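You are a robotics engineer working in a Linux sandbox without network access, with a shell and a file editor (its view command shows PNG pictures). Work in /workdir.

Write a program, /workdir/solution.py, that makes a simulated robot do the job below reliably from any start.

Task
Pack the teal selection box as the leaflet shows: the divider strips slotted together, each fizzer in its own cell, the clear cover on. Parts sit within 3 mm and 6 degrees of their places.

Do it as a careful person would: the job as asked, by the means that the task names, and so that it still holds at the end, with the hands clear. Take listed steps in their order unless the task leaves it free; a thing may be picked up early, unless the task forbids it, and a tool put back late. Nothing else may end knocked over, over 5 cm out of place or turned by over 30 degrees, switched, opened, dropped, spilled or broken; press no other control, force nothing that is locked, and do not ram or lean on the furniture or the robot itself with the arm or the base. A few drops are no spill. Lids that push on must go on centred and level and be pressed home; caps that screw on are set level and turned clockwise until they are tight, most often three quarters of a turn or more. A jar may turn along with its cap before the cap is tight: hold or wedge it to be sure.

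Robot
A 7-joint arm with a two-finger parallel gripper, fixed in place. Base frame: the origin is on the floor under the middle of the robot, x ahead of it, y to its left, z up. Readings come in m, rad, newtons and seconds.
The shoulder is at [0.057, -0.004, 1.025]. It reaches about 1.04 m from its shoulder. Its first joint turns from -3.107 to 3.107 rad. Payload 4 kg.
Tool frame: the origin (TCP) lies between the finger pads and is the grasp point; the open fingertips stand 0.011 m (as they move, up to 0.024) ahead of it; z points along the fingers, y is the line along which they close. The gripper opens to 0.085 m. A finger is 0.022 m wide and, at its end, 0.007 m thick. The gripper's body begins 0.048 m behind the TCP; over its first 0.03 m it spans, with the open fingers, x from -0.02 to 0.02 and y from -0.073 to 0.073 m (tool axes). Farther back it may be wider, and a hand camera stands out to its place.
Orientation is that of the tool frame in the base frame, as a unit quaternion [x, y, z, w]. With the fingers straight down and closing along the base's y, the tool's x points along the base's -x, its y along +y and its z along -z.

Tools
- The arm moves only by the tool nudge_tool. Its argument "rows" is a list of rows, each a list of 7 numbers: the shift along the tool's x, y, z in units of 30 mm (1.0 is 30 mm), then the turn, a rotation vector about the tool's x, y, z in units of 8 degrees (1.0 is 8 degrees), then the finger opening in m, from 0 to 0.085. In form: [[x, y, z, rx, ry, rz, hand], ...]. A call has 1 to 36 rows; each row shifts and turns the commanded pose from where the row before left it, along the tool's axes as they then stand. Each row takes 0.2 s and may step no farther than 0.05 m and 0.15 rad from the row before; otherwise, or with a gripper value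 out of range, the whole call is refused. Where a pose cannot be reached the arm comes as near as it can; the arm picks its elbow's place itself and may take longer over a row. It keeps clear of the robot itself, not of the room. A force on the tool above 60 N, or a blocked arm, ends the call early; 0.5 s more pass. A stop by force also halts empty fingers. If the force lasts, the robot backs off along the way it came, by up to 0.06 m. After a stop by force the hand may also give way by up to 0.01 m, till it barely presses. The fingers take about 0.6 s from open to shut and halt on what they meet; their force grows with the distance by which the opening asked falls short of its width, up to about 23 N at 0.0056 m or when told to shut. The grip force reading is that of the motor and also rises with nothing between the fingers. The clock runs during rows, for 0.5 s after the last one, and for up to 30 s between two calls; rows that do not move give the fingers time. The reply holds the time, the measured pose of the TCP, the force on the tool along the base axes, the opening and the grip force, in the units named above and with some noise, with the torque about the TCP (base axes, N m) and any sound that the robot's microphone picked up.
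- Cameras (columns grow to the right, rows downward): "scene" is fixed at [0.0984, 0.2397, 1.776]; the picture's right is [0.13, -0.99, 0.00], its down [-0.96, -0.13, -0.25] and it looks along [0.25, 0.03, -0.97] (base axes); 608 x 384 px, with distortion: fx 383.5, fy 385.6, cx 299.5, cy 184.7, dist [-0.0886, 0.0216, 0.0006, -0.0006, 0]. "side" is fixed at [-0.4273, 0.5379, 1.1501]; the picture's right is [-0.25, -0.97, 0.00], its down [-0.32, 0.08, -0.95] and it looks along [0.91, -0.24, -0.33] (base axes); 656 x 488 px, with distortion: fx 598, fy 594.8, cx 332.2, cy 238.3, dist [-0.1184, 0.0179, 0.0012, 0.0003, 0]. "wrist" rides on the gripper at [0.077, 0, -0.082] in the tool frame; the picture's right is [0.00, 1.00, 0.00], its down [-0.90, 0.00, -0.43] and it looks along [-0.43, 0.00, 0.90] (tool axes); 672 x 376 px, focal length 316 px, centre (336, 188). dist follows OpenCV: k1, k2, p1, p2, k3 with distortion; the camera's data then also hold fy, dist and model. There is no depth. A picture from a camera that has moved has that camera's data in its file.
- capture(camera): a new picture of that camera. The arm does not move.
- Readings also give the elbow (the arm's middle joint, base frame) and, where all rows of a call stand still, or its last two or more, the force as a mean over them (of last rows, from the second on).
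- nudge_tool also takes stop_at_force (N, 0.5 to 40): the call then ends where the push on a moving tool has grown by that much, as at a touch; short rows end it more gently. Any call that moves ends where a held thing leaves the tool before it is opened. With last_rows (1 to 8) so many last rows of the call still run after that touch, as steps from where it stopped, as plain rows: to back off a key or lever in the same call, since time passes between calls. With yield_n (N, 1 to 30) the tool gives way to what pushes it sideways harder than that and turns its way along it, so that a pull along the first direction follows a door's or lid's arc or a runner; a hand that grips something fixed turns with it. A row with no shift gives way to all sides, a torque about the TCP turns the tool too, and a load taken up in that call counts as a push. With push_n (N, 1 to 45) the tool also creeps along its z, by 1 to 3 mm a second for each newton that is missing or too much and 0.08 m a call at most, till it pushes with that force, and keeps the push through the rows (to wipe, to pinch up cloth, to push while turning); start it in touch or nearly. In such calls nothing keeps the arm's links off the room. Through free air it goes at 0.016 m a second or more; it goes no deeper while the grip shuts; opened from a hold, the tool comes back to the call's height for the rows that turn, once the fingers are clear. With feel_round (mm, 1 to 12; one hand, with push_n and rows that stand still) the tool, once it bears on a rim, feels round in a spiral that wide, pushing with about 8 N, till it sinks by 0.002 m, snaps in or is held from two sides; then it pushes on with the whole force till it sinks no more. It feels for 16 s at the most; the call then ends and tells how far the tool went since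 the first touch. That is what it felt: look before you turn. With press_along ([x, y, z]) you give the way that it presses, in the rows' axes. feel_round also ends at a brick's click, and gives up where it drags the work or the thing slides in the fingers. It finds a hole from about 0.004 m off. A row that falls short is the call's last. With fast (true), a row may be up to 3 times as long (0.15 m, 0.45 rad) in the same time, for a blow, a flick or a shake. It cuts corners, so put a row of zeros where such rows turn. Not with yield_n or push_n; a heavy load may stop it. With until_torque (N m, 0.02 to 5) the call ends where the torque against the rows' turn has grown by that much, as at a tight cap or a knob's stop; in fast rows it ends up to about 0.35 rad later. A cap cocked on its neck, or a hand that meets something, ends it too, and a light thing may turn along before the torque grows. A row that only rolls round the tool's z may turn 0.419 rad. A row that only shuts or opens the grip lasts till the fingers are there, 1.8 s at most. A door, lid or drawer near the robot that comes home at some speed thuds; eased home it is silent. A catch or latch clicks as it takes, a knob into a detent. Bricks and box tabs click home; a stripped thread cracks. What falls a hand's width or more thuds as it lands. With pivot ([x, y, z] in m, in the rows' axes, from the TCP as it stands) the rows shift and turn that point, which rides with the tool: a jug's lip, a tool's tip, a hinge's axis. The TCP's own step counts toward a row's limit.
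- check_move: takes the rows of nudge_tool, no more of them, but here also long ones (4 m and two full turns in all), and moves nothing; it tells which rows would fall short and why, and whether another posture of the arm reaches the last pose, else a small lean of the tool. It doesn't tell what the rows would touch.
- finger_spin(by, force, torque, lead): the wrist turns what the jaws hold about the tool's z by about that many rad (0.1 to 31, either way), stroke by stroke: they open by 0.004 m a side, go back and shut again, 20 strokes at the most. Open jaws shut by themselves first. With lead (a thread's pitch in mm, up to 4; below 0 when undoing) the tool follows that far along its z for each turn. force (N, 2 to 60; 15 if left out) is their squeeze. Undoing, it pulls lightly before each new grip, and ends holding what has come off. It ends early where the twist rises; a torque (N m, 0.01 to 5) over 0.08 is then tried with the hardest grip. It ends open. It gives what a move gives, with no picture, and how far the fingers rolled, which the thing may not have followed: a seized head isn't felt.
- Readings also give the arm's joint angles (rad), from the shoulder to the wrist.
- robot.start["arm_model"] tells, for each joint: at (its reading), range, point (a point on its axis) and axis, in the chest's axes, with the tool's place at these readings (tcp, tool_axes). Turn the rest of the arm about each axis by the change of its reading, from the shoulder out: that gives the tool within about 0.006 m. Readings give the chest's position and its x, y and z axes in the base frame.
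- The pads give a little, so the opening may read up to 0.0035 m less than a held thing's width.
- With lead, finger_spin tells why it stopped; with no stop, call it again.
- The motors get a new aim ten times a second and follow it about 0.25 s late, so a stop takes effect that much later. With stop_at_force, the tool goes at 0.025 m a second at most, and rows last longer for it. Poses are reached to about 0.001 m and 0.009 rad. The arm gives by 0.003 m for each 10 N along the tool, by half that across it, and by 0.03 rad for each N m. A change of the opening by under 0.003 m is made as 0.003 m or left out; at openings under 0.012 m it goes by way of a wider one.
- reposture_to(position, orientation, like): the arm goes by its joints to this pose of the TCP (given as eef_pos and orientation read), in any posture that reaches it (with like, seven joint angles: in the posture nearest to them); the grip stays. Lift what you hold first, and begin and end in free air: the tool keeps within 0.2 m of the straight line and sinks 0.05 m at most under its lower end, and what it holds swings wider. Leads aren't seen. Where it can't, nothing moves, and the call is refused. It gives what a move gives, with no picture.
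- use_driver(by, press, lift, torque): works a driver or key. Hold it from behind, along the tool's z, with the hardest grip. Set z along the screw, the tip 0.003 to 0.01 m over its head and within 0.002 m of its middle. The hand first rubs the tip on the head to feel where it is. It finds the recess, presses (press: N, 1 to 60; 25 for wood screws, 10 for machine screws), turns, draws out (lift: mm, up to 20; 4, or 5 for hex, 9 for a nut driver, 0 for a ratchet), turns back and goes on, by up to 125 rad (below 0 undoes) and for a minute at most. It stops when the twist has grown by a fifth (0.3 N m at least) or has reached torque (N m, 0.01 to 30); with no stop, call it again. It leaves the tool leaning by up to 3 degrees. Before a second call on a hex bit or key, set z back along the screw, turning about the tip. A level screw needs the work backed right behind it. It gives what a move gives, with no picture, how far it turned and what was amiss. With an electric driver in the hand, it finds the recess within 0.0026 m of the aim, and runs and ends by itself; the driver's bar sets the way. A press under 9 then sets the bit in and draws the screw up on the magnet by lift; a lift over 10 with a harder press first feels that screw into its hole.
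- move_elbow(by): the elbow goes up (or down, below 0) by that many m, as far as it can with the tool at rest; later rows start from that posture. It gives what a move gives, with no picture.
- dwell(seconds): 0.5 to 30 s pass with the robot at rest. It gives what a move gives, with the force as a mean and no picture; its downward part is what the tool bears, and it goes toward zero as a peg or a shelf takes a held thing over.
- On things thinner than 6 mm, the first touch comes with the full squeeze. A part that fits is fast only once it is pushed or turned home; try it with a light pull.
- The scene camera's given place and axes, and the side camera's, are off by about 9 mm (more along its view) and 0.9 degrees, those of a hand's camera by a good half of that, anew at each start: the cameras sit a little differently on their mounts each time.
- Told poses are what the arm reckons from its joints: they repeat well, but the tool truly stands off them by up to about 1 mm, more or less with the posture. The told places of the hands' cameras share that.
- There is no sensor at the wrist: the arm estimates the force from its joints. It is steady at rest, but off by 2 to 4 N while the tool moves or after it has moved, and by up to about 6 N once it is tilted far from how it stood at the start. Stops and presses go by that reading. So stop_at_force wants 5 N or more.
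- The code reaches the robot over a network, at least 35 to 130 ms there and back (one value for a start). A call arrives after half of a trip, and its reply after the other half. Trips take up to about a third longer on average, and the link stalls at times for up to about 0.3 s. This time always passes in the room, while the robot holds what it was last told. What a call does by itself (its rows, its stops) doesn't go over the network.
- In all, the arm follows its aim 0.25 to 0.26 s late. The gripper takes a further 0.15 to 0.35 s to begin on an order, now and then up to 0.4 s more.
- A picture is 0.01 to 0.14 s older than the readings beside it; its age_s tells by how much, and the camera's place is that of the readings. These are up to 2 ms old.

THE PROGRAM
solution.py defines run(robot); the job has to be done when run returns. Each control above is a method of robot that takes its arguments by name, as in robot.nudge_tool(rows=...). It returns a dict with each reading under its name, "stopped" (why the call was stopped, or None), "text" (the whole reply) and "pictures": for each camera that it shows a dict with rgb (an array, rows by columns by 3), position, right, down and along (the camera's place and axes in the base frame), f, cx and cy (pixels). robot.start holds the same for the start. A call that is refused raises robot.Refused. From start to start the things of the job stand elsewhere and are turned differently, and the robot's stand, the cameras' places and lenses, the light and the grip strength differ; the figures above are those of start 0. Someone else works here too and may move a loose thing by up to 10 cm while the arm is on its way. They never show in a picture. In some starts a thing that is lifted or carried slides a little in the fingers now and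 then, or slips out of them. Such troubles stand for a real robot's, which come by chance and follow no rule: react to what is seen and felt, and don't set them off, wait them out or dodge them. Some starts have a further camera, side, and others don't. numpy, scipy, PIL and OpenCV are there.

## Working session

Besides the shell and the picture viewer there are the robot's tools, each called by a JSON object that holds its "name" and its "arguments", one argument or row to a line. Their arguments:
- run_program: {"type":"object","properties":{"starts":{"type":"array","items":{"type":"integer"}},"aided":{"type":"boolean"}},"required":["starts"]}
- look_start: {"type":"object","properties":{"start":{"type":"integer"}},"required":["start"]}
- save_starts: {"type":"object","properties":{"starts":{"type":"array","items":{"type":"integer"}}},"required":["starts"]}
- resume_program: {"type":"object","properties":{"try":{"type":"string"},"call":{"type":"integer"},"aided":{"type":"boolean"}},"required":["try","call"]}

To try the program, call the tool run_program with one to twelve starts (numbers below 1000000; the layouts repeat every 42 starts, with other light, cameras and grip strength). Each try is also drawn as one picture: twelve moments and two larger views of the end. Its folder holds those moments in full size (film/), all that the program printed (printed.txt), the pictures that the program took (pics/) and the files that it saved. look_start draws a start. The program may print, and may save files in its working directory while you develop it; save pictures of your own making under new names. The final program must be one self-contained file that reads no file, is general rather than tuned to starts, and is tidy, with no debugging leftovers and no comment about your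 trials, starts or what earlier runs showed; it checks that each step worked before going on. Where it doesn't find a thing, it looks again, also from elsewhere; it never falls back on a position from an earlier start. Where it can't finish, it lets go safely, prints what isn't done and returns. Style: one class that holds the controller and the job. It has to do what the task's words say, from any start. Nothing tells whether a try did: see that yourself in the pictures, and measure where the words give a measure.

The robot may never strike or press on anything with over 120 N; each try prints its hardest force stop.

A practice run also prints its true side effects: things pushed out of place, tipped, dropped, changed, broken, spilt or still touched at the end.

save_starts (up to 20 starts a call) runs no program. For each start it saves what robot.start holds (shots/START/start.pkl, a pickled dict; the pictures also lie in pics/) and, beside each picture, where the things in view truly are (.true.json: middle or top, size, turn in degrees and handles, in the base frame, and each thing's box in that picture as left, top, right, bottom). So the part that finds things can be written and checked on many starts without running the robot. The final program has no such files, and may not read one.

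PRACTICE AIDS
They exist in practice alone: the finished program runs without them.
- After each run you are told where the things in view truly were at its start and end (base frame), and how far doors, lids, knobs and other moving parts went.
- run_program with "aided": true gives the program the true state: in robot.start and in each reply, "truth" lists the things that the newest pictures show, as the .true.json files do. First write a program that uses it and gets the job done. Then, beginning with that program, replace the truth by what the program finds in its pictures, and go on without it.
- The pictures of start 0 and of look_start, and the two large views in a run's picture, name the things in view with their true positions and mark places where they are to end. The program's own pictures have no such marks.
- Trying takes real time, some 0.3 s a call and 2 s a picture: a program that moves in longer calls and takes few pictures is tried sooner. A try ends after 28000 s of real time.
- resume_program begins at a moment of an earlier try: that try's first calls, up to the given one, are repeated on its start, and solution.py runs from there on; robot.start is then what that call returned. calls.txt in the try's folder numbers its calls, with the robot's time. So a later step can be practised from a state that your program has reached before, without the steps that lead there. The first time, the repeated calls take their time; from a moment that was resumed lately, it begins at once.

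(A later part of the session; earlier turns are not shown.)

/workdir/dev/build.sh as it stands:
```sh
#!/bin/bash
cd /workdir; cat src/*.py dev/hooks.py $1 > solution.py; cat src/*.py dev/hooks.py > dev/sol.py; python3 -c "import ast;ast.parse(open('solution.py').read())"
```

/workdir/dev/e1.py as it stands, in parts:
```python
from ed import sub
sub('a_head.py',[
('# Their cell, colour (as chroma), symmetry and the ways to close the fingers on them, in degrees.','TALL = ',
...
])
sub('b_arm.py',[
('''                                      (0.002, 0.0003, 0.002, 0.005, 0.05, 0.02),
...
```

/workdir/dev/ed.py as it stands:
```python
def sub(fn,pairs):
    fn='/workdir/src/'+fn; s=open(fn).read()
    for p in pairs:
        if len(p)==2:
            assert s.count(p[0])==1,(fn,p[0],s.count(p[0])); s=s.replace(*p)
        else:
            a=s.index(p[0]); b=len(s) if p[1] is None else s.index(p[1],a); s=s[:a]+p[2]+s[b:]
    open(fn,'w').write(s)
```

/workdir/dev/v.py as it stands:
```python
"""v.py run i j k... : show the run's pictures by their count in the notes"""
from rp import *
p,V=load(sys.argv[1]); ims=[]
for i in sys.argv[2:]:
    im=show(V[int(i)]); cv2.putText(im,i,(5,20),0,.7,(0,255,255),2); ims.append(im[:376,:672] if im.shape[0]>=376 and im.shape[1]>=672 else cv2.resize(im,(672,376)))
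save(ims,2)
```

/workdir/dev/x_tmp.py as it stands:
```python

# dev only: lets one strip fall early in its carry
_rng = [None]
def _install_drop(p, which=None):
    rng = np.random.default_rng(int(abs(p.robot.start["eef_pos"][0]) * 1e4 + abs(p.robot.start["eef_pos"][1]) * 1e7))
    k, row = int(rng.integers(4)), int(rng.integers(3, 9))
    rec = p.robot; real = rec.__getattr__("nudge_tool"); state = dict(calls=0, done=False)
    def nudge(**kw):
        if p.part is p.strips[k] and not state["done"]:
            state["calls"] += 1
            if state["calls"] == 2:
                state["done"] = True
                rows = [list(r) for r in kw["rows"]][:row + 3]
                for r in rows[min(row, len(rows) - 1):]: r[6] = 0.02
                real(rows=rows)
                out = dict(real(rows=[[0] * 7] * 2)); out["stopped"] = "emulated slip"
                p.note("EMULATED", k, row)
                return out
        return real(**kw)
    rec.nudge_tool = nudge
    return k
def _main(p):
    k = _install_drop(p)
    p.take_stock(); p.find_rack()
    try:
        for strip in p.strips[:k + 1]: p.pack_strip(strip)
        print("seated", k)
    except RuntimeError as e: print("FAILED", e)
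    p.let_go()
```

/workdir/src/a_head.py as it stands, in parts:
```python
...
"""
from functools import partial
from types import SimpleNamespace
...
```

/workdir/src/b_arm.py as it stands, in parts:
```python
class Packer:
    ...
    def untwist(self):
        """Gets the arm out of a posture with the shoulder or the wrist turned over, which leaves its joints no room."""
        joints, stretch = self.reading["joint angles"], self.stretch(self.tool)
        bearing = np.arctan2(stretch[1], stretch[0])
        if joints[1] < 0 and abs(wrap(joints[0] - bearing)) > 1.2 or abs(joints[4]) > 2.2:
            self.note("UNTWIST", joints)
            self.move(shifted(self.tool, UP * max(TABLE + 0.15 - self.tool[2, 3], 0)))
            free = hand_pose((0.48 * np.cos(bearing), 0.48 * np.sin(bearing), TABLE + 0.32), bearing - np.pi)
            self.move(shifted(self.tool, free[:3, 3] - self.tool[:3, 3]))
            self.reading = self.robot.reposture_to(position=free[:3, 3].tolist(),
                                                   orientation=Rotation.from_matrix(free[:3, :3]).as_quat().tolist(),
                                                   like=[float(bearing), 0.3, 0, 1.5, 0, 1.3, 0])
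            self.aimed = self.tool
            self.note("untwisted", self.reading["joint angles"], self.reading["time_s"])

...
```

```bash
cd /workdir/runs; cat 024_start1006/notes.txt 024_start1027/notes.txt | cut -c1-200
```

```text
1/1 UNTWIST [2.29 -0.81 1.42 1.63 0.79 1.64 2.27]
4/1 untwisted [0.0660 0.27 -0.0050 1.50 0.00 1.38 -0.0100] 10.00
22/9 calibration [1.55 -0.76 -1.13] [-0.0305 0.18 0.11] [1.00 1.00 1.00 0.89 0.89 1.00 1.00] 0.20 <590.0 350.8 740.0 | 0.00 0.00 145.64>
24/10 label 0.89 0.00
25/10 j [-0.31 0.52 0.18 2.47 -1.70 0.80 2.89]
27/11 j [0.80 0.81 1.11 1.64 -0.76 1.29 0.0720]
30/12 j [0.20 0.59 -0.12 1.60 0.13 1.04 0.43]
32/13 j [0.0380 0.54 -0.41 1.76 0.40 0.92 1.37]
34/14 j [0.19 0.59 -0.12 1.60 0.13 1.04 0.43]
21/9 calibration [-0.44 -2.65 3.44] [-0.40 -0.23 0.33] [1.00 0.87 0.96 0.89 1.00 1.00 1.00] 0.19 <438.0 312.7 740.0 | 0.00 0.00 127.50>
23/10 label 0.90 0.00
24/10 j [-0.64 0.54 -0.26 2.47 -1.80 0.57 2.97]
26/11 j [0.72 0.73 0.94 1.64 -0.65 1.21 -0.0490]
29/12 j [0.34 0.59 0.12 1.60 -0.0210 1.04 0.55]
31/13 j [0.19 0.51 -0.18 1.76 0.25 0.88 1.49]
33/14 j [0.34 0.59 0.12 1.61 -0.0170 1.03 0.55]
```

```bash
cd /workdir/dev; python3 - <<'E'
from ed import sub
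sub('a_head.py',[('from functools import partial','from contextlib import suppress\nfrom functools import partial')])
sub('b_arm.py',[('''            self.reading = self.robot.reposture_to(position=free[:3, 3].tolist(),
                                                   orientation=Rotation.from_matrix(free[:3, :3]).as_quat().tolist(),
                                                   like=[float(bearing), 0.3, 0, 1.5, 0, 1.3, 0])
''','''            with suppress(self.robot.Refused):
                self.reading = self.robot.reposture_to(position=free[:3, 3].tolist(),
                                                       orientation=Rotation.from_matrix(free[:3, :3]).as_quat().tolist(),
                                                       like=[float(bearing), 0.3, 0, 1.5, 0, 1.3, 0])
''')])
E
./build.sh dev/x_tmp.py; cut -c1-200 ../runs/016_start92/notes.txt | head -30; python3 v.py 016_92 2 11
```

```text
22/9 calibration [-0.52 -2.28 4.29] [0.51 -0.16 -0.41] [1.00 0.97 1.00 0.88 0.96 0.99 1.00] 0.18 <640.6 325.6 740.0 | 0.00 0.00 127.18>
24/10 label 0.86 0.00
26/11 rack 0.34 <788.9 107.1 769.5 | 0.00 0.00 -45.63>
28/12 rack 0.45 <618.1 303.3 769.5 | 0.00 0.00 -53.13>
28/12 cover spot cover <821.7 166.9 747.5 | 0.00 0.00 0.00> 0.0849 | true-est [12.30 -13.90 0.00] yaw -46.0 tilt 0/0.0
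30/13 strip long strip <620.3 300.5 769.5 | 0.00 0.00 -53.13> 0.0323 <3.6 0.0 0.0 | 0.00 0.00 0.00> | true-est [156.70 -201.50 -0.50] yaw 7.1 tilt 0/0.0
33/14 rack 0.33 <655.7 253.5 769.5 | 0.00 0.00 -53.13>
35/15 rack 0.45 <619.3 300.9 769.5 | 0.00 0.00 -53.13>
35/15 cover spot cover <821.7 166.9 747.5 | 0.00 0.00 0.00> 0.0736 | true-est [12.30 -13.90 0.00] yaw -46.0 tilt 0/0.0
37/16 strip long strip <620.1 299.9 769.5 | 0.00 0.00 -53.13> 0.0323 <1.2 0.0 0.0 | 0.00 0.00 0.00> | true-est [156.90 -200.90 -0.50] yaw 7.1 tilt 0/0.0
39/17 rack 0.33 <655.7 253.5 769.5 | 0.00 0.00 -53.13>
41/18 rack 0.45 <619.3 300.9 769.5 | 0.00 0.00 -53.13>
41/18 cover spot cover <821.7 166.9 747.5 | 0.00 0.00 0.00> 0.0647 | true-est [12.30 -13.90 0.00] yaw -46.0 tilt 0/0.0
43/19 strip long strip <620.2 299.8 769.5 | 0.00 0.00 -53.13> 0.0323 <1.4 0.0 0.0 | 0.00 0.00 0.00> | true-est [156.80 -200.80 -0.50] yaw 7.1 tilt 0/0.0
45/20 rack 0.34 <654.5 254.7 769.5 | 0.00 0.00 -53.13>
47/21 rack 0.45 <619.3 300.9 769.5 | 0.00 0.00 -53.13>
47/21 cover spot cover <821.7 164.9 747.5 | 0.00 0.00 3.00> 0.0516 | true-est [12.30 -11.90 0.00] yaw -49.0 tilt 0/0.0
49/22 strip long strip <617.7 303.0 769.5 | -0.00 -0.00 -53.13> 0.0333 <-2.6 -0.0 0.0 | 0.00 -0.00 0.00> | true-est [159.30 -204.00 -0.50] yaw 7.1 tilt 0/0.0
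51/23 rack 0.33 <788.9 107.1 769.5 | 0.00 0.00 -45.63>
53/24 rack 0.45 <620.5 299.7 769.5 | 0.00 0.00 -53.13>
53/24 cover spot cover <831.7 154.9 747.5 | 0.00 0.00 132.00> 0.14 | true-est [2.30 -1.90 0.00] yaw 2.0 tilt 0/0.0
```

View /workdir/dev/m.png

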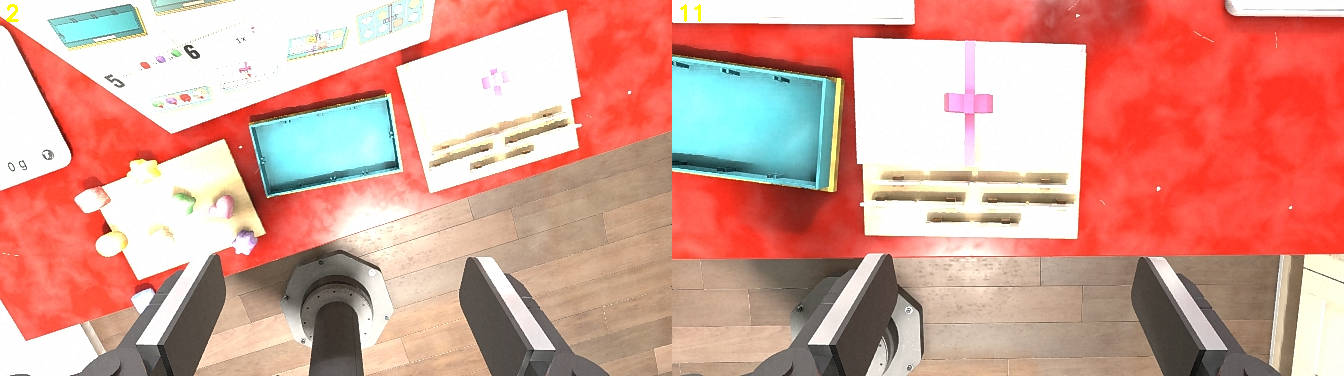

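```bash
cd /workdir/dev; ./build.sh
```

```text
(no output)
```

{"name": "run_program", "arguments": {
  "starts": [1006,38,1052,1038,1003,1066,12,14,15,35,41,20],
  "aided": true
}}

```text
start 1006: the program ran to its end; ended at 347 s after 193 calls; force stops 0; side effects: none; picture: runs/025_start1006/film.png
truly, at the start (base frame, m): selection box middle [0.589, 0.35, 0.754], turned -34.0 degrees; long divider strip middle [0.751, 0.116, 0.758], turned -47.0 degrees; selection box cover middle [0.809, 0.169, 0.774], turned -47.0 degrees; short divider strip middle [0.693, 0.145, 0.758], turned -47.0 degrees; short divider strip middle [0.775, 0.055, 0.758], turned -47.0 degrees; short divider strip middle [0.717, 0.085, 0.758], turned -47.0 degrees; heart fizzer middle [0.39, 0.504, 0.763], turned -42.0 degrees; star fizzer middle [0.495, 0.526, 0.763], turned -42.0 degrees; egg fizzer middle [0.282, 0.562, 0.763], turned 23.0 degrees; round fizzer middle [0.316, 0.495, 0.76], turned -155.0 degrees; clover fizzer middle [0.355, 0.702, 0.762], turned 125.0 degrees; flower fizzer middle [0.441, 0.445, 0.763], turned 168.0 degrees; square fizzer middle [0.335, 0.626, 0.763], turned -10.0 degrees; hexagon fizzer middle [0.386, 0.583, 0.763], turned -57.0 degrees; strip and cover board middle [0.78, 0.143, 0.748], turned -47.0 degrees
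truly, at the end (base frame, m): selection box middle [0.591, 0.351, 0.754], turned -34.0 degrees; long divider strip middle [0.591, 0.351, 0.755], turned -34.0 degrees; selection box cover middle [0.809, 0.17, 0.774], turned -47.0 degrees; short divider strip middle [0.591, 0.351, 0.755], turned 56.0 degrees; short divider strip middle [0.547, 0.38, 0.755], turned 56.0 degrees; short divider strip middle [0.634, 0.322, 0.755], turned 56.0 degrees; heart fizzer middle [0.473, 0.429, 0.756], turned -106.0 degrees; star fizzer middle [0.495, 0.526, 0.763], turned -42.0 degrees; egg fizzer middle [0.282, 0.562, 0.763], turned 23.0 degrees; round fizzer middle [0.316, 0.495, 0.76], turned -155.0 degrees; clover fizzer middle [0.355, 0.702, 0.762], turned 125.0 degrees; flower fizzer middle [0.439, 0.445, 0.763], turned 168.0 degrees; square fizzer middle [0.335, 0.626, 0.763], turned -10.0 degrees; hexagon fizzer middle [0.386, 0.583, 0.763], turned -57.0 degrees; strip and cover board middle [0.78, 0.143, 0.748], turned -47.0 degrees; measuring jug middle [1.018, 0.205, 0.812], turned -45.0 degrees
truly, parts that move: kitchen scale tare button slides from 0 (shut) to 2 (open) mm: -0 at the start, -0 to -0 on the way, -0 at the end
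Stopped because the heart fizzer was not found. Not in place: heart fizzer, star fizzer, egg fizzer, round fizzer, clover fizzer, flower fizzer, square fizzer, hexagon fizzer, cover.
real 787 s, cpu 26 s, 62 pictures

start 38: the program ran to its end; ended at 577 s after 348 calls; force stops 0; side effects: none; picture: runs/025_start38/film.png
truly, at the start (base frame, m): selection box middle [0.538, 0.297, 0.754], turned -44.0 degrees; long divider strip middle [0.67, 0.059, 0.758], turned -43.0 degrees; selection box cover middle [0.724, 0.117, 0.774], turned -43.0 degrees; short divider strip middle [0.61, 0.083, 0.758], turned -43.0 degrees; short divider strip middle [0.7, 0.0, 0.758], turned -43.0 degrees; short divider strip middle [0.639, 0.025, 0.758], turned -43.0 degrees; heart fizzer middle [0.216, 0.49, 0.763], turned 108.0 degrees; star fizzer middle [0.45, 0.447, 0.763], turned -79.0 degrees; egg fizzer middle [0.252, 0.557, 0.763], turned 163.0 degrees; round fizzer middle [0.35, 0.598, 0.76], turned -30.0 degrees; clover fizzer middle [0.383, 0.483, 0.763], turned -45.0 degrees; flower fizzer middle [0.32, 0.526, 0.763], turned -168.0 degrees; square fizzer middle [0.295, 0.634, 0.759], turned 25.0 degrees; hexagon fizzer middle [0.311, 0.361, 0.761], turned 179.0 degrees; fizzer board middle [0.331, 0.475, 0.744], turned -45.0 degrees
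truly, at the end (base frame, m): selection box middle [0.537, 0.298, 0.754], turned -45.0 degrees; long divider strip middle [0.537, 0.298, 0.755], turned -45.0 degrees; selection box cover middle [0.537, 0.298, 0.774], turned -45.0 degrees; short divider strip middle [0.537, 0.297, 0.755], turned 45.0 degrees; short divider strip middle [0.5, 0.334, 0.755], turned 45.0 degrees; short divider strip middle [0.574, 0.261, 0.755], turned 45.0 degrees; heart fizzer middle [0.5, 0.37, 0.76], turned -45.0 degrees; star fizzer middle [0.54, 0.335, 0.76], turned -114.0 degrees; egg fizzer middle [0.574, 0.298, 0.76], turned -42.0 degrees; round fizzer middle [0.612, 0.26, 0.76], turned -31.0 degrees; clover fizzer middle [0.464, 0.334, 0.76], turned -44.0 degrees; flower fizzer middle [0.501, 0.297, 0.76], turned -163.0 degrees; square fizzer middle [0.537, 0.261, 0.76], turned 49.0 degrees; hexagon fizzer middle [0.576, 0.225, 0.76], turned -166.0 degrees; leaflet middle [0.666, 0.44, 0.873], turned -45.0 degrees; strip and cover board middle [0.697, 0.088, 0.748], turned -43.0 degrees
truly, parts that move: kitchen scale tare button slides from 0 (shut) to 2 (open) mm: -0 at the start, -0 to -0 on the way, -0 at the end
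The box is packed.
real 1004 s, cpu 24 s, 101 pictures

start 1052: the program ran to its end; ended at 666 s after 390 calls; force stops 0; side effects: none; picture: runs/025_start1052/film.png
truly, at the start (base frame, m): selection box middle [0.447, 0.421, 0.754], turned -43.0 degrees; long divider strip middle [0.602, 0.21, 0.758], turned -42.0 degrees; selection box cover middle [0.655, 0.269, 0.774], turned -42.0 degrees; short divider strip middle [0.541, 0.234, 0.758], turned -42.0 degrees; short divider strip middle [0.631, 0.152, 0.758], turned -42.0 degrees; short divider strip middle [0.571, 0.176, 0.758], turned -42.0 degrees; heart fizzer middle [0.241, 0.757, 0.761], turned 32.0 degrees; star fizzer middle [0.358, 0.585, 0.763], turned -42.0 degrees; egg fizzer middle [0.16, 0.647, 0.763], turned -42.0 degrees; round fizzer middle [0.309, 0.671, 0.763], turned 55.0 degrees; clover fizzer middle [0.262, 0.477, 0.76], turned 157.0 degrees; flower fizzer middle [0.301, 0.521, 0.763], turned -42.0 degrees; square fizzer middle [0.2, 0.692, 0.763], turned -46.0 degrees; hexagon fizzer middle [0.183, 0.576, 0.763], turned -156.0 degrees; fizzer board middle [0.259, 0.615, 0.744], turned -42.0 degrees
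truly, at the end (base frame, m): selection box middle [0.446, 0.42, 0.754], turned -42.0 degrees; long divider strip middle [0.446, 0.42, 0.755], turned -42.0 degrees; selection box cover middle [0.445, 0.421, 0.774], turned -42.0 degrees; short divider strip middle [0.446, 0.42, 0.755], turned 48.0 degrees; short divider strip middle [0.407, 0.455, 0.755], turned 48.0 degrees; short divider strip middle [0.485, 0.385, 0.755], turned 48.0 degrees; heart fizzer middle [0.406, 0.492, 0.76], turned -43.0 degrees; star fizzer middle [0.446, 0.458, 0.76], turned -39.0 degrees; egg fizzer middle [0.483, 0.422, 0.76], turned -42.0 degrees; round fizzer middle [0.522, 0.388, 0.76], turned 46.0 degrees; clover fizzer middle [0.371, 0.452, 0.76], turned 139.0 degrees; flower fizzer middle [0.41, 0.418, 0.76], turned -42.0 degrees; square fizzer middle [0.447, 0.383, 0.76], turned -43.0 degrees; hexagon fizzer middle [0.487, 0.348, 0.76], turned -163.0 degrees; leaflet middle [0.595, 0.581, 0.873], turned -45.0 degrees; strip and cover board middle [0.628, 0.24, 0.748], turned -42.0 degrees
truly, parts that move: mould lid turns from 0 (shut) to 172 (open) degrees: -0 at the start, -0 to -0 on the way, -0 at the end; kitchen scale tare button slides from 0 (shut) to 2 (open) mm: -0 at the start, -0 to -0 on the way, -0 at the end
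The box is packed.
real 1095 s, cpu 33 s, 115 pictures

start 1038: the program ran to its end; ended at 709 s after 445 calls; force stops 0; side effects: none; picture: runs/025_start1038/film.png
truly, at the start (base frame, m): selection box middle [0.547, 0.374, 0.754], turned -48.0 degrees; long divider strip middle [0.687, 0.127, 0.758], turned -46.0 degrees; selection box cover middle [0.744, 0.182, 0.774], turned -46.0 degrees; short divider strip middle [0.628, 0.154, 0.758], turned -46.0 degrees; short divider strip middle [0.713, 0.067, 0.758], turned -46.0 degrees; short divider strip middle [0.654, 0.095, 0.758], turned -46.0 degrees; heart fizzer middle [0.346, 0.515, 0.763], turned 119.0 degrees; star fizzer middle [0.274, 0.671, 0.761], turned -165.0 degrees; egg fizzer middle [0.173, 0.567, 0.76], turned -141.0 degrees; round fizzer middle [0.231, 0.63, 0.761], turned 53.0 degrees; clover fizzer middle [0.352, 0.612, 0.763], turned 67.0 degrees; flower fizzer middle [0.368, 0.45, 0.763], turned -45.0 degrees; square fizzer middle [0.266, 0.581, 0.763], turned 126.0 degrees; hexagon fizzer middle [0.219, 0.518, 0.76], turned 156.0 degrees; fizzer board middle [0.331, 0.546, 0.744], turned -45.0 degrees
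truly, at the end (base frame, m): selection box middle [0.546, 0.374, 0.754], turned -48.0 degrees; long divider strip middle [0.546, 0.374, 0.755], turned -48.0 degrees; selection box cover middle [0.547, 0.374, 0.774], turned -48.0 degrees; short divider strip middle [0.546, 0.374, 0.755], turned -138.0 degrees; short divider strip middle [0.511, 0.413, 0.755], turned 42.0 degrees; short divider strip middle [0.582, 0.336, 0.755], turned 42.0 degrees; heart fizzer middle [0.514, 0.45, 0.76], turned -48.0 degrees; star fizzer middle [0.548, 0.411, 0.76], turned 167.0 degrees; egg fizzer middle [0.583, 0.372, 0.76], turned -48.0 degrees; round fizzer middle [0.619, 0.334, 0.76], turned 28.0 degrees; clover fizzer middle [0.474, 0.414, 0.76], turned 42.0 degrees; flower fizzer middle [0.509, 0.376, 0.76], turned -48.0 degrees; square fizzer middle [0.544, 0.337, 0.76], turned 134.0 degrees; hexagon fizzer middle [0.579, 0.299, 0.76], turned 132.0 degrees; leaflet middle [0.666, 0.511, 0.873], turned -45.0 degrees; fizzer board middle [0.331, 0.546, 0.744], turned -45.0 degrees
truly, parts that move: mould lid turns from 0 (shut) to 172 (open) degrees: -0 at the start, -0 to -0 on the way, -0 at the end; kitchen scale tare button slides from 0 (shut) to 2 (open) mm: -0 at the start, -0 to -0 on the way, -0 at the end
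The box is packed.
real 1150 s, cpu 36 s, 125 pictures

start 1003: the program ran to its end; ended at 607 s after 369 calls; force stops 0; side effects: none; picture: runs/025_start1003/film.png
truly, at the start (base frame, m): selection box middle [0.566, 0.41, 0.754], turned -45.0 degrees; long divider strip middle [0.689, 0.172, 0.758], turned -46.0 degrees; selection box cover middle [0.746, 0.227, 0.774], turned -46.0 degrees; short divider strip middle [0.63, 0.2, 0.758], turned -46.0 degrees; short divider strip middle [0.715, 0.112, 0.758], turned -46.0 degrees; short divider strip middle [0.656, 0.14, 0.758], turned -46.0 degrees; heart fizzer middle [0.358, 0.529, 0.763], turned -45.0 degrees; star fizzer middle [0.485, 0.542, 0.763], turned -22.0 degrees; egg fizzer middle [0.443, 0.646, 0.76], turned -69.0 degrees; round fizzer middle [0.373, 0.633, 0.763], turned -45.0 degrees; clover fizzer middle [0.418, 0.503, 0.763], turned -94.0 degrees; flower fizzer middle [0.286, 0.691, 0.76], turned 3.0 degrees; square fizzer middle [0.294, 0.557, 0.763], turned 23.0 degrees; hexagon fizzer middle [0.37, 0.436, 0.76], turned 147.0 degrees; strip and cover board middle [0.718, 0.2, 0.748], turned -46.0 degrees
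truly, at the end (base frame, m): selection box middle [0.565, 0.412, 0.754], turned -45.0 degrees; long divider strip middle [0.565, 0.412, 0.755], turned -45.0 degrees; selection box cover middle [0.565, 0.412, 0.774], turned -45.0 degrees; short divider strip middle [0.565, 0.412, 0.755], turned 45.0 degrees; short divider strip middle [0.528, 0.449, 0.755], turned 44.0 degrees; short divider strip middle [0.602, 0.375, 0.755], turned 45.0 degrees; heart fizzer middle [0.529, 0.485, 0.76], turned -45.0 degrees; star fizzer middle [0.566, 0.45, 0.76], turned -47.0 degrees; egg fizzer middle [0.601, 0.41, 0.76], turned -44.0 degrees; round fizzer middle [0.64, 0.375, 0.76], turned -61.0 degrees; clover fizzer middle [0.491, 0.448, 0.76], turned -136.0 degrees; flower fizzer middle [0.527, 0.411, 0.76], turned 15.0 degrees; square fizzer middle [0.565, 0.375, 0.76], turned 47.0 degrees; hexagon fizzer middle [0.602, 0.337, 0.76], turned 135.0 degrees; leaflet middle [0.719, 0.514, 0.873], turned -43.0 degrees; fizzer board middle [0.366, 0.581, 0.744], turned -45.0 degrees
truly, parts that move: kitchen scale tare button slides from 0 (shut) to 2 (open) mm: -0 at the start, -0 to -0 on the way, -0 at the end
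The box is packed.
real 1164 s, cpu 29 s, 108 pictures

start 1066: the program ran to its end; ended at 569 s after 351 calls; force stops 0; side effects: none; picture: runs/025_start1066/film.png
truly, at the start (base frame, m): selection box middle [0.458, 0.288, 0.754], turned -56.0 degrees; long divider strip middle [0.601, 0.061, 0.758], turned -45.0 degrees; selection box cover middle [0.657, 0.117, 0.774], turned -45.0 degrees; short divider strip middle [0.541, 0.088, 0.758], turned -45.0 degrees; short divider strip middle [0.627, 0.002, 0.758], turned -45.0 degrees; short divider strip middle [0.568, 0.029, 0.758], turned -45.0 degrees; heart fizzer middle [0.217, 0.388, 0.763], turned 49.0 degrees; star fizzer middle [0.325, 0.394, 0.763], turned 72.0 degrees; egg fizzer middle [0.188, 0.483, 0.763], turned 37.0 degrees; round fizzer middle [0.372, 0.438, 0.763], turned 99.0 degrees; clover fizzer middle [0.293, 0.473, 0.763], turned -41.0 degrees; flower fizzer middle [0.273, 0.341, 0.763], turned 178.0 degrees; square fizzer middle [0.192, 0.578, 0.763], turned 13.0 degrees; hexagon fizzer middle [0.159, 0.435, 0.763], turned -103.0 degrees; leaflet middle [0.564, 0.461, 0.873], turned -44.0 degrees; strip and cover board middle [0.629, 0.089, 0.748], turned -45.0 degrees
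truly, at the end (base frame, m): selection box middle [0.457, 0.287, 0.754], turned -55.0 degrees; long divider strip middle [0.457, 0.287, 0.755], turned -55.0 degrees; selection box cover middle [0.457, 0.288, 0.774], turned -55.0 degrees; short divider strip middle [0.457, 0.288, 0.755], turned 35.0 degrees; short divider strip middle [0.428, 0.33, 0.755], turned 35.0 degrees; short divider strip middle [0.487, 0.245, 0.755], turned 35.0 degrees; heart fizzer middle [0.434, 0.366, 0.76], turned -56.0 degrees; star fizzer middle [0.463, 0.322, 0.76], turned 91.0 degrees; egg fizzer middle [0.494, 0.281, 0.76], turned -55.0 degrees; round fizzer middle [0.523, 0.238, 0.76], turned 94.0 degrees; clover fizzer middle [0.391, 0.335, 0.76], turned -54.0 degrees; flower fizzer middle [0.421, 0.293, 0.76], turned -175.0 degrees; square fizzer middle [0.451, 0.251, 0.76], turned 35.0 degrees; hexagon fizzer middle [0.48, 0.208, 0.76], turned -116.0 degrees; leaflet middle [0.564, 0.461, 0.873], turned -44.0 degrees; strip and cover board middle [0.629, 0.089, 0.748], turned -45.0 degrees
truly, parts that move: mould lid turns from 0 (shut) to 172 (open) degrees: -0 at the start, -0 to -0 on the way, -0 at the end; kitchen scale tare button slides from 0 (shut) to 2 (open) mm: -0 at the start, -0 to -0 on the way, -0 at the end
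The box is packed.
real 1129 s, cpu 25 s, 103 pictures

start 12: the program ran to its end; ended at 581 s after 364 calls; force stops 0; side effects: none; picture: runs/025_start12/film.png
truly, at the start (base frame, m): selection box middle [0.523, 0.409, 0.754], turned -38.0 degrees; long divider strip middle [0.687, 0.189, 0.758], turned -47.0 degrees; selection box cover middle [0.745, 0.243, 0.774], turned -47.0 degrees; short divider strip middle [0.629, 0.218, 0.758], turned -47.0 degrees; short divider strip middle [0.712, 0.129, 0.758], turned -47.0 degrees; short divider strip middle [0.654, 0.158, 0.758], turned -47.0 degrees; heart fizzer middle [0.308, 0.602, 0.763], turned -38.0 degrees; star fizzer middle [0.288, 0.734, 0.763], turned 17.0 degrees; egg fizzer middle [0.204, 0.662, 0.76], turned -6.0 degrees; round fizzer middle [0.411, 0.679, 0.76], turned -125.0 degrees; clover fizzer middle [0.33, 0.68, 0.763], turned -70.0 degrees; flower fizzer middle [0.363, 0.504, 0.763], turned 13.0 degrees; square fizzer middle [0.267, 0.544, 0.76], turned -179.0 degrees; hexagon fizzer middle [0.253, 0.627, 0.763], turned 131.0 degrees; fizzer board middle [0.337, 0.613, 0.744], turned -41.0 degrees
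truly, at the end (base frame, m): selection box middle [0.522, 0.408, 0.754], turned -37.0 degrees; long divider strip middle [0.522, 0.408, 0.755], turned -37.0 degrees; selection box cover middle [0.523, 0.407, 0.774], turned -37.0 degrees; short divider strip middle [0.523, 0.408, 0.755], turned 53.0 degrees; short divider strip middle [0.481, 0.439, 0.755], turned 53.0 degrees; short divider strip middle [0.563, 0.377, 0.755], turned 53.0 degrees; heart fizzer middle [0.477, 0.475, 0.76], turned -37.0 degrees; star fizzer middle [0.518, 0.448, 0.76], turned 34.0 degrees; egg fizzer middle [0.559, 0.414, 0.76], turned -37.0 degrees; round fizzer middle [0.599, 0.382, 0.76], turned -106.0 degrees; clover fizzer middle [0.443, 0.435, 0.76], turned -38.0 degrees; flower fizzer middle [0.485, 0.402, 0.76], turned 23.0 degrees; square fizzer middle [0.527, 0.372, 0.76], turned 145.0 degrees; hexagon fizzer middle [0.569, 0.34, 0.76], turned 142.0 degrees; leaflet middle [0.666, 0.581, 0.873], turned -45.0 degrees; fizzer board middle [0.337, 0.613, 0.744], turned -41.0 degrees
truly, parts that move: kitchen scale tare button slides from 0 (shut) to 2 (open) mm: -0 at the start, -0 to -0 on the way, -0 at the end
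The box is packed.
real 1004 s, cpu 25 s, 105 pictures

start 14: the program ran to its end; ended at 582 s after 369 calls; force stops 0; side effects: none; picture: runs/025_start14/film.png
truly, at the start (base frame, m): selection box middle [0.444, 0.363, 0.754], turned -46.0 degrees; long divider strip middle [0.605, 0.139, 0.758], turned -45.0 degrees; selection box cover middle [0.66, 0.195, 0.774], turned -45.0 degrees; short divider strip middle [0.545, 0.165, 0.758], turned -45.0 degrees; short divider strip middle [0.632, 0.08, 0.758], turned -45.0 degrees; short divider strip middle [0.573, 0.106, 0.758], turned -45.0 degrees; heart fizzer middle [0.206, 0.463, 0.763], turned -102.0 degrees; star fizzer middle [0.275, 0.528, 0.763], turned 59.0 degrees; egg fizzer middle [0.128, 0.539, 0.763], turned 17.0 degrees; round fizzer middle [0.275, 0.637, 0.76], turned 143.0 degrees; clover fizzer middle [0.305, 0.583, 0.763], turned 106.0 degrees; flower fizzer middle [0.284, 0.447, 0.763], turned -41.0 degrees; square fizzer middle [0.341, 0.5, 0.763], turned -87.0 degrees; hexagon fizzer middle [0.192, 0.611, 0.763], turned -154.0 degrees; fizzer board middle [0.24, 0.54, 0.744], turned -41.0 degrees
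truly, at the end (base frame, m): selection box middle [0.444, 0.363, 0.754], turned -45.0 degrees; long divider strip middle [0.444, 0.363, 0.755], turned -45.0 degrees; selection box cover middle [0.444, 0.364, 0.774], turned -45.0 degrees; short divider strip middle [0.444, 0.363, 0.755], turned 45.0 degrees; short divider strip middle [0.408, 0.4, 0.755], turned 45.0 degrees; short divider strip middle [0.481, 0.327, 0.755], turned 45.0 degrees; heart fizzer middle [0.409, 0.437, 0.76], turned -49.0 degrees; star fizzer middle [0.443, 0.402, 0.76], turned 24.0 degrees; egg fizzer middle [0.481, 0.365, 0.76], turned -42.0 degrees; round fizzer middle [0.518, 0.327, 0.76], turned 149.0 degrees; clover fizzer middle [0.371, 0.399, 0.76], turned 134.0 degrees; flower fizzer middle [0.407, 0.363, 0.76], turned -45.0 degrees; square fizzer middle [0.443, 0.327, 0.76], turned -136.0 degrees; hexagon fizzer middle [0.48, 0.289, 0.76], turned -166.0 degrees; leaflet middle [0.595, 0.511, 0.873], turned -45.0 degrees; fizzer board middle [0.24, 0.54, 0.744], turned -41.0 degrees
truly, parts that move: mould lid turns from 0 (shut) to 172 (open) degrees: -0 at the start, -0 to -0 on the way, -0 at the end; kitchen scale tare button slides from 0 (shut) to 2 (open) mm: -0 at the start, -0 to -0 on the way, -0 at the end
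The box is packed.
real 1060 s, cpu 26 s, 110 pictures

start 15: the program ran to its end; ended at 612 s after 379 calls; force stops 0; side effects: none; picture: runs/025_start15/film.png
truly, at the start (base frame, m): selection box middle [0.564, 0.249, 0.754], turned -54.0 degrees; long divider strip middle [0.712, 0.017, 0.758], turned -43.0 degrees; selection box cover middle [0.766, 0.075, 0.774], turned -43.0 degrees; short divider strip middle [0.652, 0.041, 0.758], turned -43.0 degrees; short divider strip middle [0.742, -0.042, 0.758], turned -43.0 degrees; short divider strip middle [0.681, -0.017, 0.758], turned -43.0 degrees; heart fizzer middle [0.361, 0.378, 0.763], turned -45.0 degrees; star fizzer middle [0.478, 0.423, 0.763], turned 38.0 degrees; egg fizzer middle [0.255, 0.506, 0.76], turned 87.0 degrees; round fizzer middle [0.376, 0.482, 0.763], turned -45.0 degrees; clover fizzer middle [0.431, 0.465, 0.763], turned -139.0 degrees; flower fizzer middle [0.424, 0.341, 0.763], turned 97.0 degrees; square fizzer middle [0.346, 0.552, 0.763], turned -105.0 degrees; hexagon fizzer middle [0.277, 0.404, 0.763], turned -133.0 degrees; strip and cover board middle [0.74, 0.046, 0.748], turned -43.0 degrees
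truly, at the end (base frame, m): selection box middle [0.562, 0.249, 0.754], turned -51.0 degrees; long divider strip middle [0.563, 0.249, 0.755], turned -52.0 degrees; selection box cover middle [0.562, 0.25, 0.774], turned -51.0 degrees; short divider strip middle [0.562, 0.249, 0.755], turned 39.0 degrees; short divider strip middle [0.53, 0.29, 0.755], turned 39.0 degrees; short divider strip middle [0.595, 0.208, 0.755], turned 39.0 degrees; heart fizzer middle [0.535, 0.327, 0.76], turned -52.0 degrees; star fizzer middle [0.566, 0.288, 0.76], turned 17.0 degrees; egg fizzer middle [0.599, 0.245, 0.76], turned -52.0 degrees; round fizzer middle [0.632, 0.205, 0.76], turned -46.0 degrees; clover fizzer middle [0.493, 0.294, 0.76], turned -140.0 degrees; flower fizzer middle [0.525, 0.253, 0.76], turned 67.0 degrees; square fizzer middle [0.558, 0.212, 0.76], turned -140.0 degrees; hexagon fizzer middle [0.59, 0.172, 0.76], turned -171.0 degrees; leaflet middle [0.701, 0.405, 0.873], turned -45.0 degrees; fizzer board middle [0.369, 0.43, 0.744], turned -45.0 degrees
truly, parts that move: mould lid turns from 0 (shut) to 172 (open) degrees: -0 at the start, -0 to -0 on the way, -0 at the end; kitchen scale tare button slides from 0 (shut) to 2 (open) mm: -0 at the start, -0 to -0 on the way, -0 at the end
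The box is packed.
real 1123 s, cpu 25 s, 111 pictures

start 35: the program ran to its end; ended at 563 s after 346 calls; force stops 0; side effects: none; picture: runs/025_start35/film.png
truly, at the start (base frame, m): selection box middle [0.409, 0.382, 0.754], turned 126.0 degrees; long divider strip middle [0.564, 0.162, 0.758], turned -43.0 degrees; selection box cover middle [0.618, 0.219, 0.774], turned -43.0 degrees; short divider strip middle [0.503, 0.186, 0.758], turned -43.0 degrees; short divider strip middle [0.593, 0.103, 0.758], turned -43.0 degrees; short divider strip middle [0.532, 0.128, 0.758], turned -43.0 degrees; heart fizzer middle [0.346, 0.563, 0.763], turned -92.0 degrees; star fizzer middle [0.268, 0.507, 0.763], turned 172.0 degrees; egg fizzer middle [0.103, 0.645, 0.763], turned -3.0 degrees; round fizzer middle [0.25, 0.7, 0.76], turned 118.0 degrees; clover fizzer middle [0.269, 0.599, 0.763], turned -46.0 degrees; flower fizzer middle [0.21, 0.457, 0.76], turned -125.0 degrees; square fizzer middle [0.212, 0.648, 0.763], turned 89.0 degrees; hexagon fizzer middle [0.168, 0.553, 0.763], turned -161.0 degrees; leaflet middle [0.56, 0.546, 0.873], turned -45.0 degrees; strip and cover board middle [0.591, 0.191, 0.748], turned -43.0 degrees
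truly, at the end (base frame, m): selection box middle [0.409, 0.381, 0.754], turned 126.0 degrees; long divider strip middle [0.409, 0.381, 0.755], turned -53.0 degrees; selection box cover middle [0.409, 0.381, 0.774], turned -54.0 degrees; short divider strip middle [0.409, 0.381, 0.755], turned 36.0 degrees; short divider strip middle [0.44, 0.339, 0.755], turned 36.0 degrees; short divider strip middle [0.378, 0.423, 0.755], turned 36.0 degrees; heart fizzer middle [0.434, 0.304, 0.76], turned 127.0 degrees; star fizzer middle [0.402, 0.342, 0.76], turned -164.0 degrees; egg fizzer middle [0.373, 0.387, 0.76], turned 130.0 degrees; round fizzer middle [0.342, 0.428, 0.76], turned 163.0 degrees; clover fizzer middle [0.477, 0.334, 0.76], turned -55.0 degrees; flower fizzer middle [0.446, 0.375, 0.76], turned -173.0 degrees; square fizzer middle [0.415, 0.418, 0.76], turned 37.0 degrees; hexagon fizzer middle [0.384, 0.46, 0.76], turned -175.0 degrees; leaflet middle [0.56, 0.546, 0.873], turned -45.0 degrees; strip and cover board middle [0.591, 0.191, 0.748], turned -43.0 degrees
truly, parts that move: mould lid turns from 0 (shut) to 172 (open) degrees: -0 at the start, -0 to -0 on the way, -0 at the end; kitchen scale tare button slides from 0 (shut) to 2 (open) mm: -0 at the start, -0 to -0 on the way, -0 at the end
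The box is packed.
real 1034 s, cpu 23 s, 102 pictures

start 41: the program ran to its end; ended at 634 s after 384 calls; force stops 0; side effects: none; picture: runs/025_start41/film.png
truly, at the start (base frame, m): selection box middle [0.477, 0.312, 0.754], turned -44.0 degrees; long divider strip middle [0.638, 0.112, 0.758], turned -45.0 degrees; selection box cover middle [0.694, 0.168, 0.774], turned -45.0 degrees; short divider strip middle [0.578, 0.139, 0.758], turned -45.0 degrees; short divider strip middle [0.665, 0.052, 0.758], turned -45.0 degrees; short divider strip middle [0.605, 0.079, 0.758], turned -45.0 degrees; heart fizzer middle [0.285, 0.468, 0.763], turned -42.0 degrees; star fizzer middle [0.367, 0.442, 0.763], turned 94.0 degrees; egg fizzer middle [0.15, 0.534, 0.763], turned 6.0 degrees; round fizzer middle [0.213, 0.456, 0.76], turned -106.0 degrees; clover fizzer middle [0.359, 0.555, 0.763], turned -136.0 degrees; flower fizzer middle [0.328, 0.396, 0.763], turned -141.0 degrees; square fizzer middle [0.217, 0.606, 0.763], turned 6.0 degrees; hexagon fizzer middle [0.302, 0.608, 0.763], turned 15.0 degrees; strip and cover board middle [0.666, 0.14, 0.748], turned -45.0 degrees
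truly, at the end (base frame, m): selection box middle [0.478, 0.311, 0.754], turned -44.0 degrees; long divider strip middle [0.477, 0.311, 0.755], turned -44.0 degrees; selection box cover middle [0.478, 0.311, 0.774], turned -44.0 degrees; short divider strip middle [0.477, 0.311, 0.755], turned 46.0 degrees; short divider strip middle [0.44, 0.347, 0.755], turned 46.0 degrees; short divider strip middle [0.515, 0.275, 0.755], turned 46.0 degrees; heart fizzer middle [0.44, 0.383, 0.76], turned -44.0 degrees; star fizzer middle [0.475, 0.346, 0.76], turned 170.0 degrees; egg fizzer middle [0.514, 0.311, 0.76], turned -40.0 degrees; round fizzer middle [0.551, 0.276, 0.76], turned -127.0 degrees; clover fizzer middle [0.402, 0.346, 0.76], turned -134.0 degrees; flower fizzer middle [0.44, 0.31, 0.76], turned -163.0 degrees; square fizzer middle [0.476, 0.273, 0.76], turned -43.0 degrees; hexagon fizzer middle [0.515, 0.237, 0.76], turned 16.0 degrees; leaflet middle [0.631, 0.475, 0.873], turned -45.0 degrees; strip and cover board middle [0.666, 0.14, 0.748], turned -45.0 degrees
truly, parts that move: mould lid turns from 0 (shut) to 172 (open) degrees: -0 at the start, -0 to -0 on the way, -0 at the end; kitchen scale tare button slides from 0 (shut) to 2 (open) mm: -0 at the start, -0 to -0 on the way, -0 at the end
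The box is packed.
real 1171 s, cpu 26 s, 112 pictures

start 20: the program ran to its end; ended at 666 s after 393 calls; force stops 0; side effects: none; picture: runs/025_start20/film.png
truly, at the start (base frame, m): selection box middle [0.486, 0.407, 0.754], turned -53.0 degrees; long divider strip middle [0.638, 0.182, 0.758], turned -45.0 degrees; selection box cover middle [0.694, 0.238, 0.774], turned -45.0 degrees; short divider strip middle [0.578, 0.209, 0.758], turned -45.0 degrees; short divider strip middle [0.665, 0.123, 0.758], turned -45.0 degrees; short divider strip middle [0.605, 0.15, 0.758], turned -45.0 degrees; heart fizzer middle [0.324, 0.693, 0.76], turned 42.0 degrees; star fizzer middle [0.229, 0.504, 0.76], turned 131.0 degrees; egg fizzer middle [0.134, 0.578, 0.754], turned 140.0 degrees; round fizzer middle [0.419, 0.562, 0.763], turned -128.0 degrees; clover fizzer middle [0.328, 0.578, 0.763], turned 165.0 degrees; flower fizzer middle [0.223, 0.596, 0.763], turned 134.0 degrees; square fizzer middle [0.278, 0.738, 0.76], turned -34.0 degrees; hexagon fizzer middle [0.231, 0.677, 0.763], turned 168.0 degrees; fizzer board middle [0.296, 0.581, 0.744], turned -45.0 degrees
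truly, at the end (base frame, m): selection box middle [0.485, 0.407, 0.754], turned -54.0 degrees; long divider strip middle [0.485, 0.407, 0.755], turned -54.0 degrees; selection box cover middle [0.485, 0.407, 0.774], turned -54.0 degrees; short divider strip middle [0.485, 0.406, 0.755], turned 36.0 degrees; short divider strip middle [0.454, 0.448, 0.755], turned 36.0 degrees; short divider strip middle [0.516, 0.365, 0.755], turned 36.0 degrees; heart fizzer middle [0.461, 0.485, 0.76], turned -55.0 degrees; star fizzer middle [0.49, 0.443, 0.76], turned 93.0 degrees; egg fizzer middle [0.521, 0.401, 0.76], turned -56.0 degrees; round fizzer middle [0.552, 0.359, 0.76], turned -136.0 degrees; clover fizzer middle [0.418, 0.454, 0.76], turned -145.0 degrees; flower fizzer middle [0.448, 0.412, 0.76], turned 127.0 degrees; square fizzer middle [0.479, 0.369, 0.76], turned 36.0 degrees; hexagon fizzer middle [0.51, 0.328, 0.76], turned 126.0 degrees; leaflet middle [0.631, 0.546, 0.873], turned -45.0 degrees; fizzer board middle [0.296, 0.581, 0.744], turned -45.0 degrees
truly, parts that move: mould lid turns from 0 (shut) to 172 (open) degrees: -0 at the start, -0 to -0 on the way, -0 at the end; kitchen scale tare button slides from 0 (shut) to 2 (open) mm: -0 at the start, -0 to -0 on the way, -0 at the end
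The box is packed.
real 1235 s, cpu 29 s, 112 pictures
```

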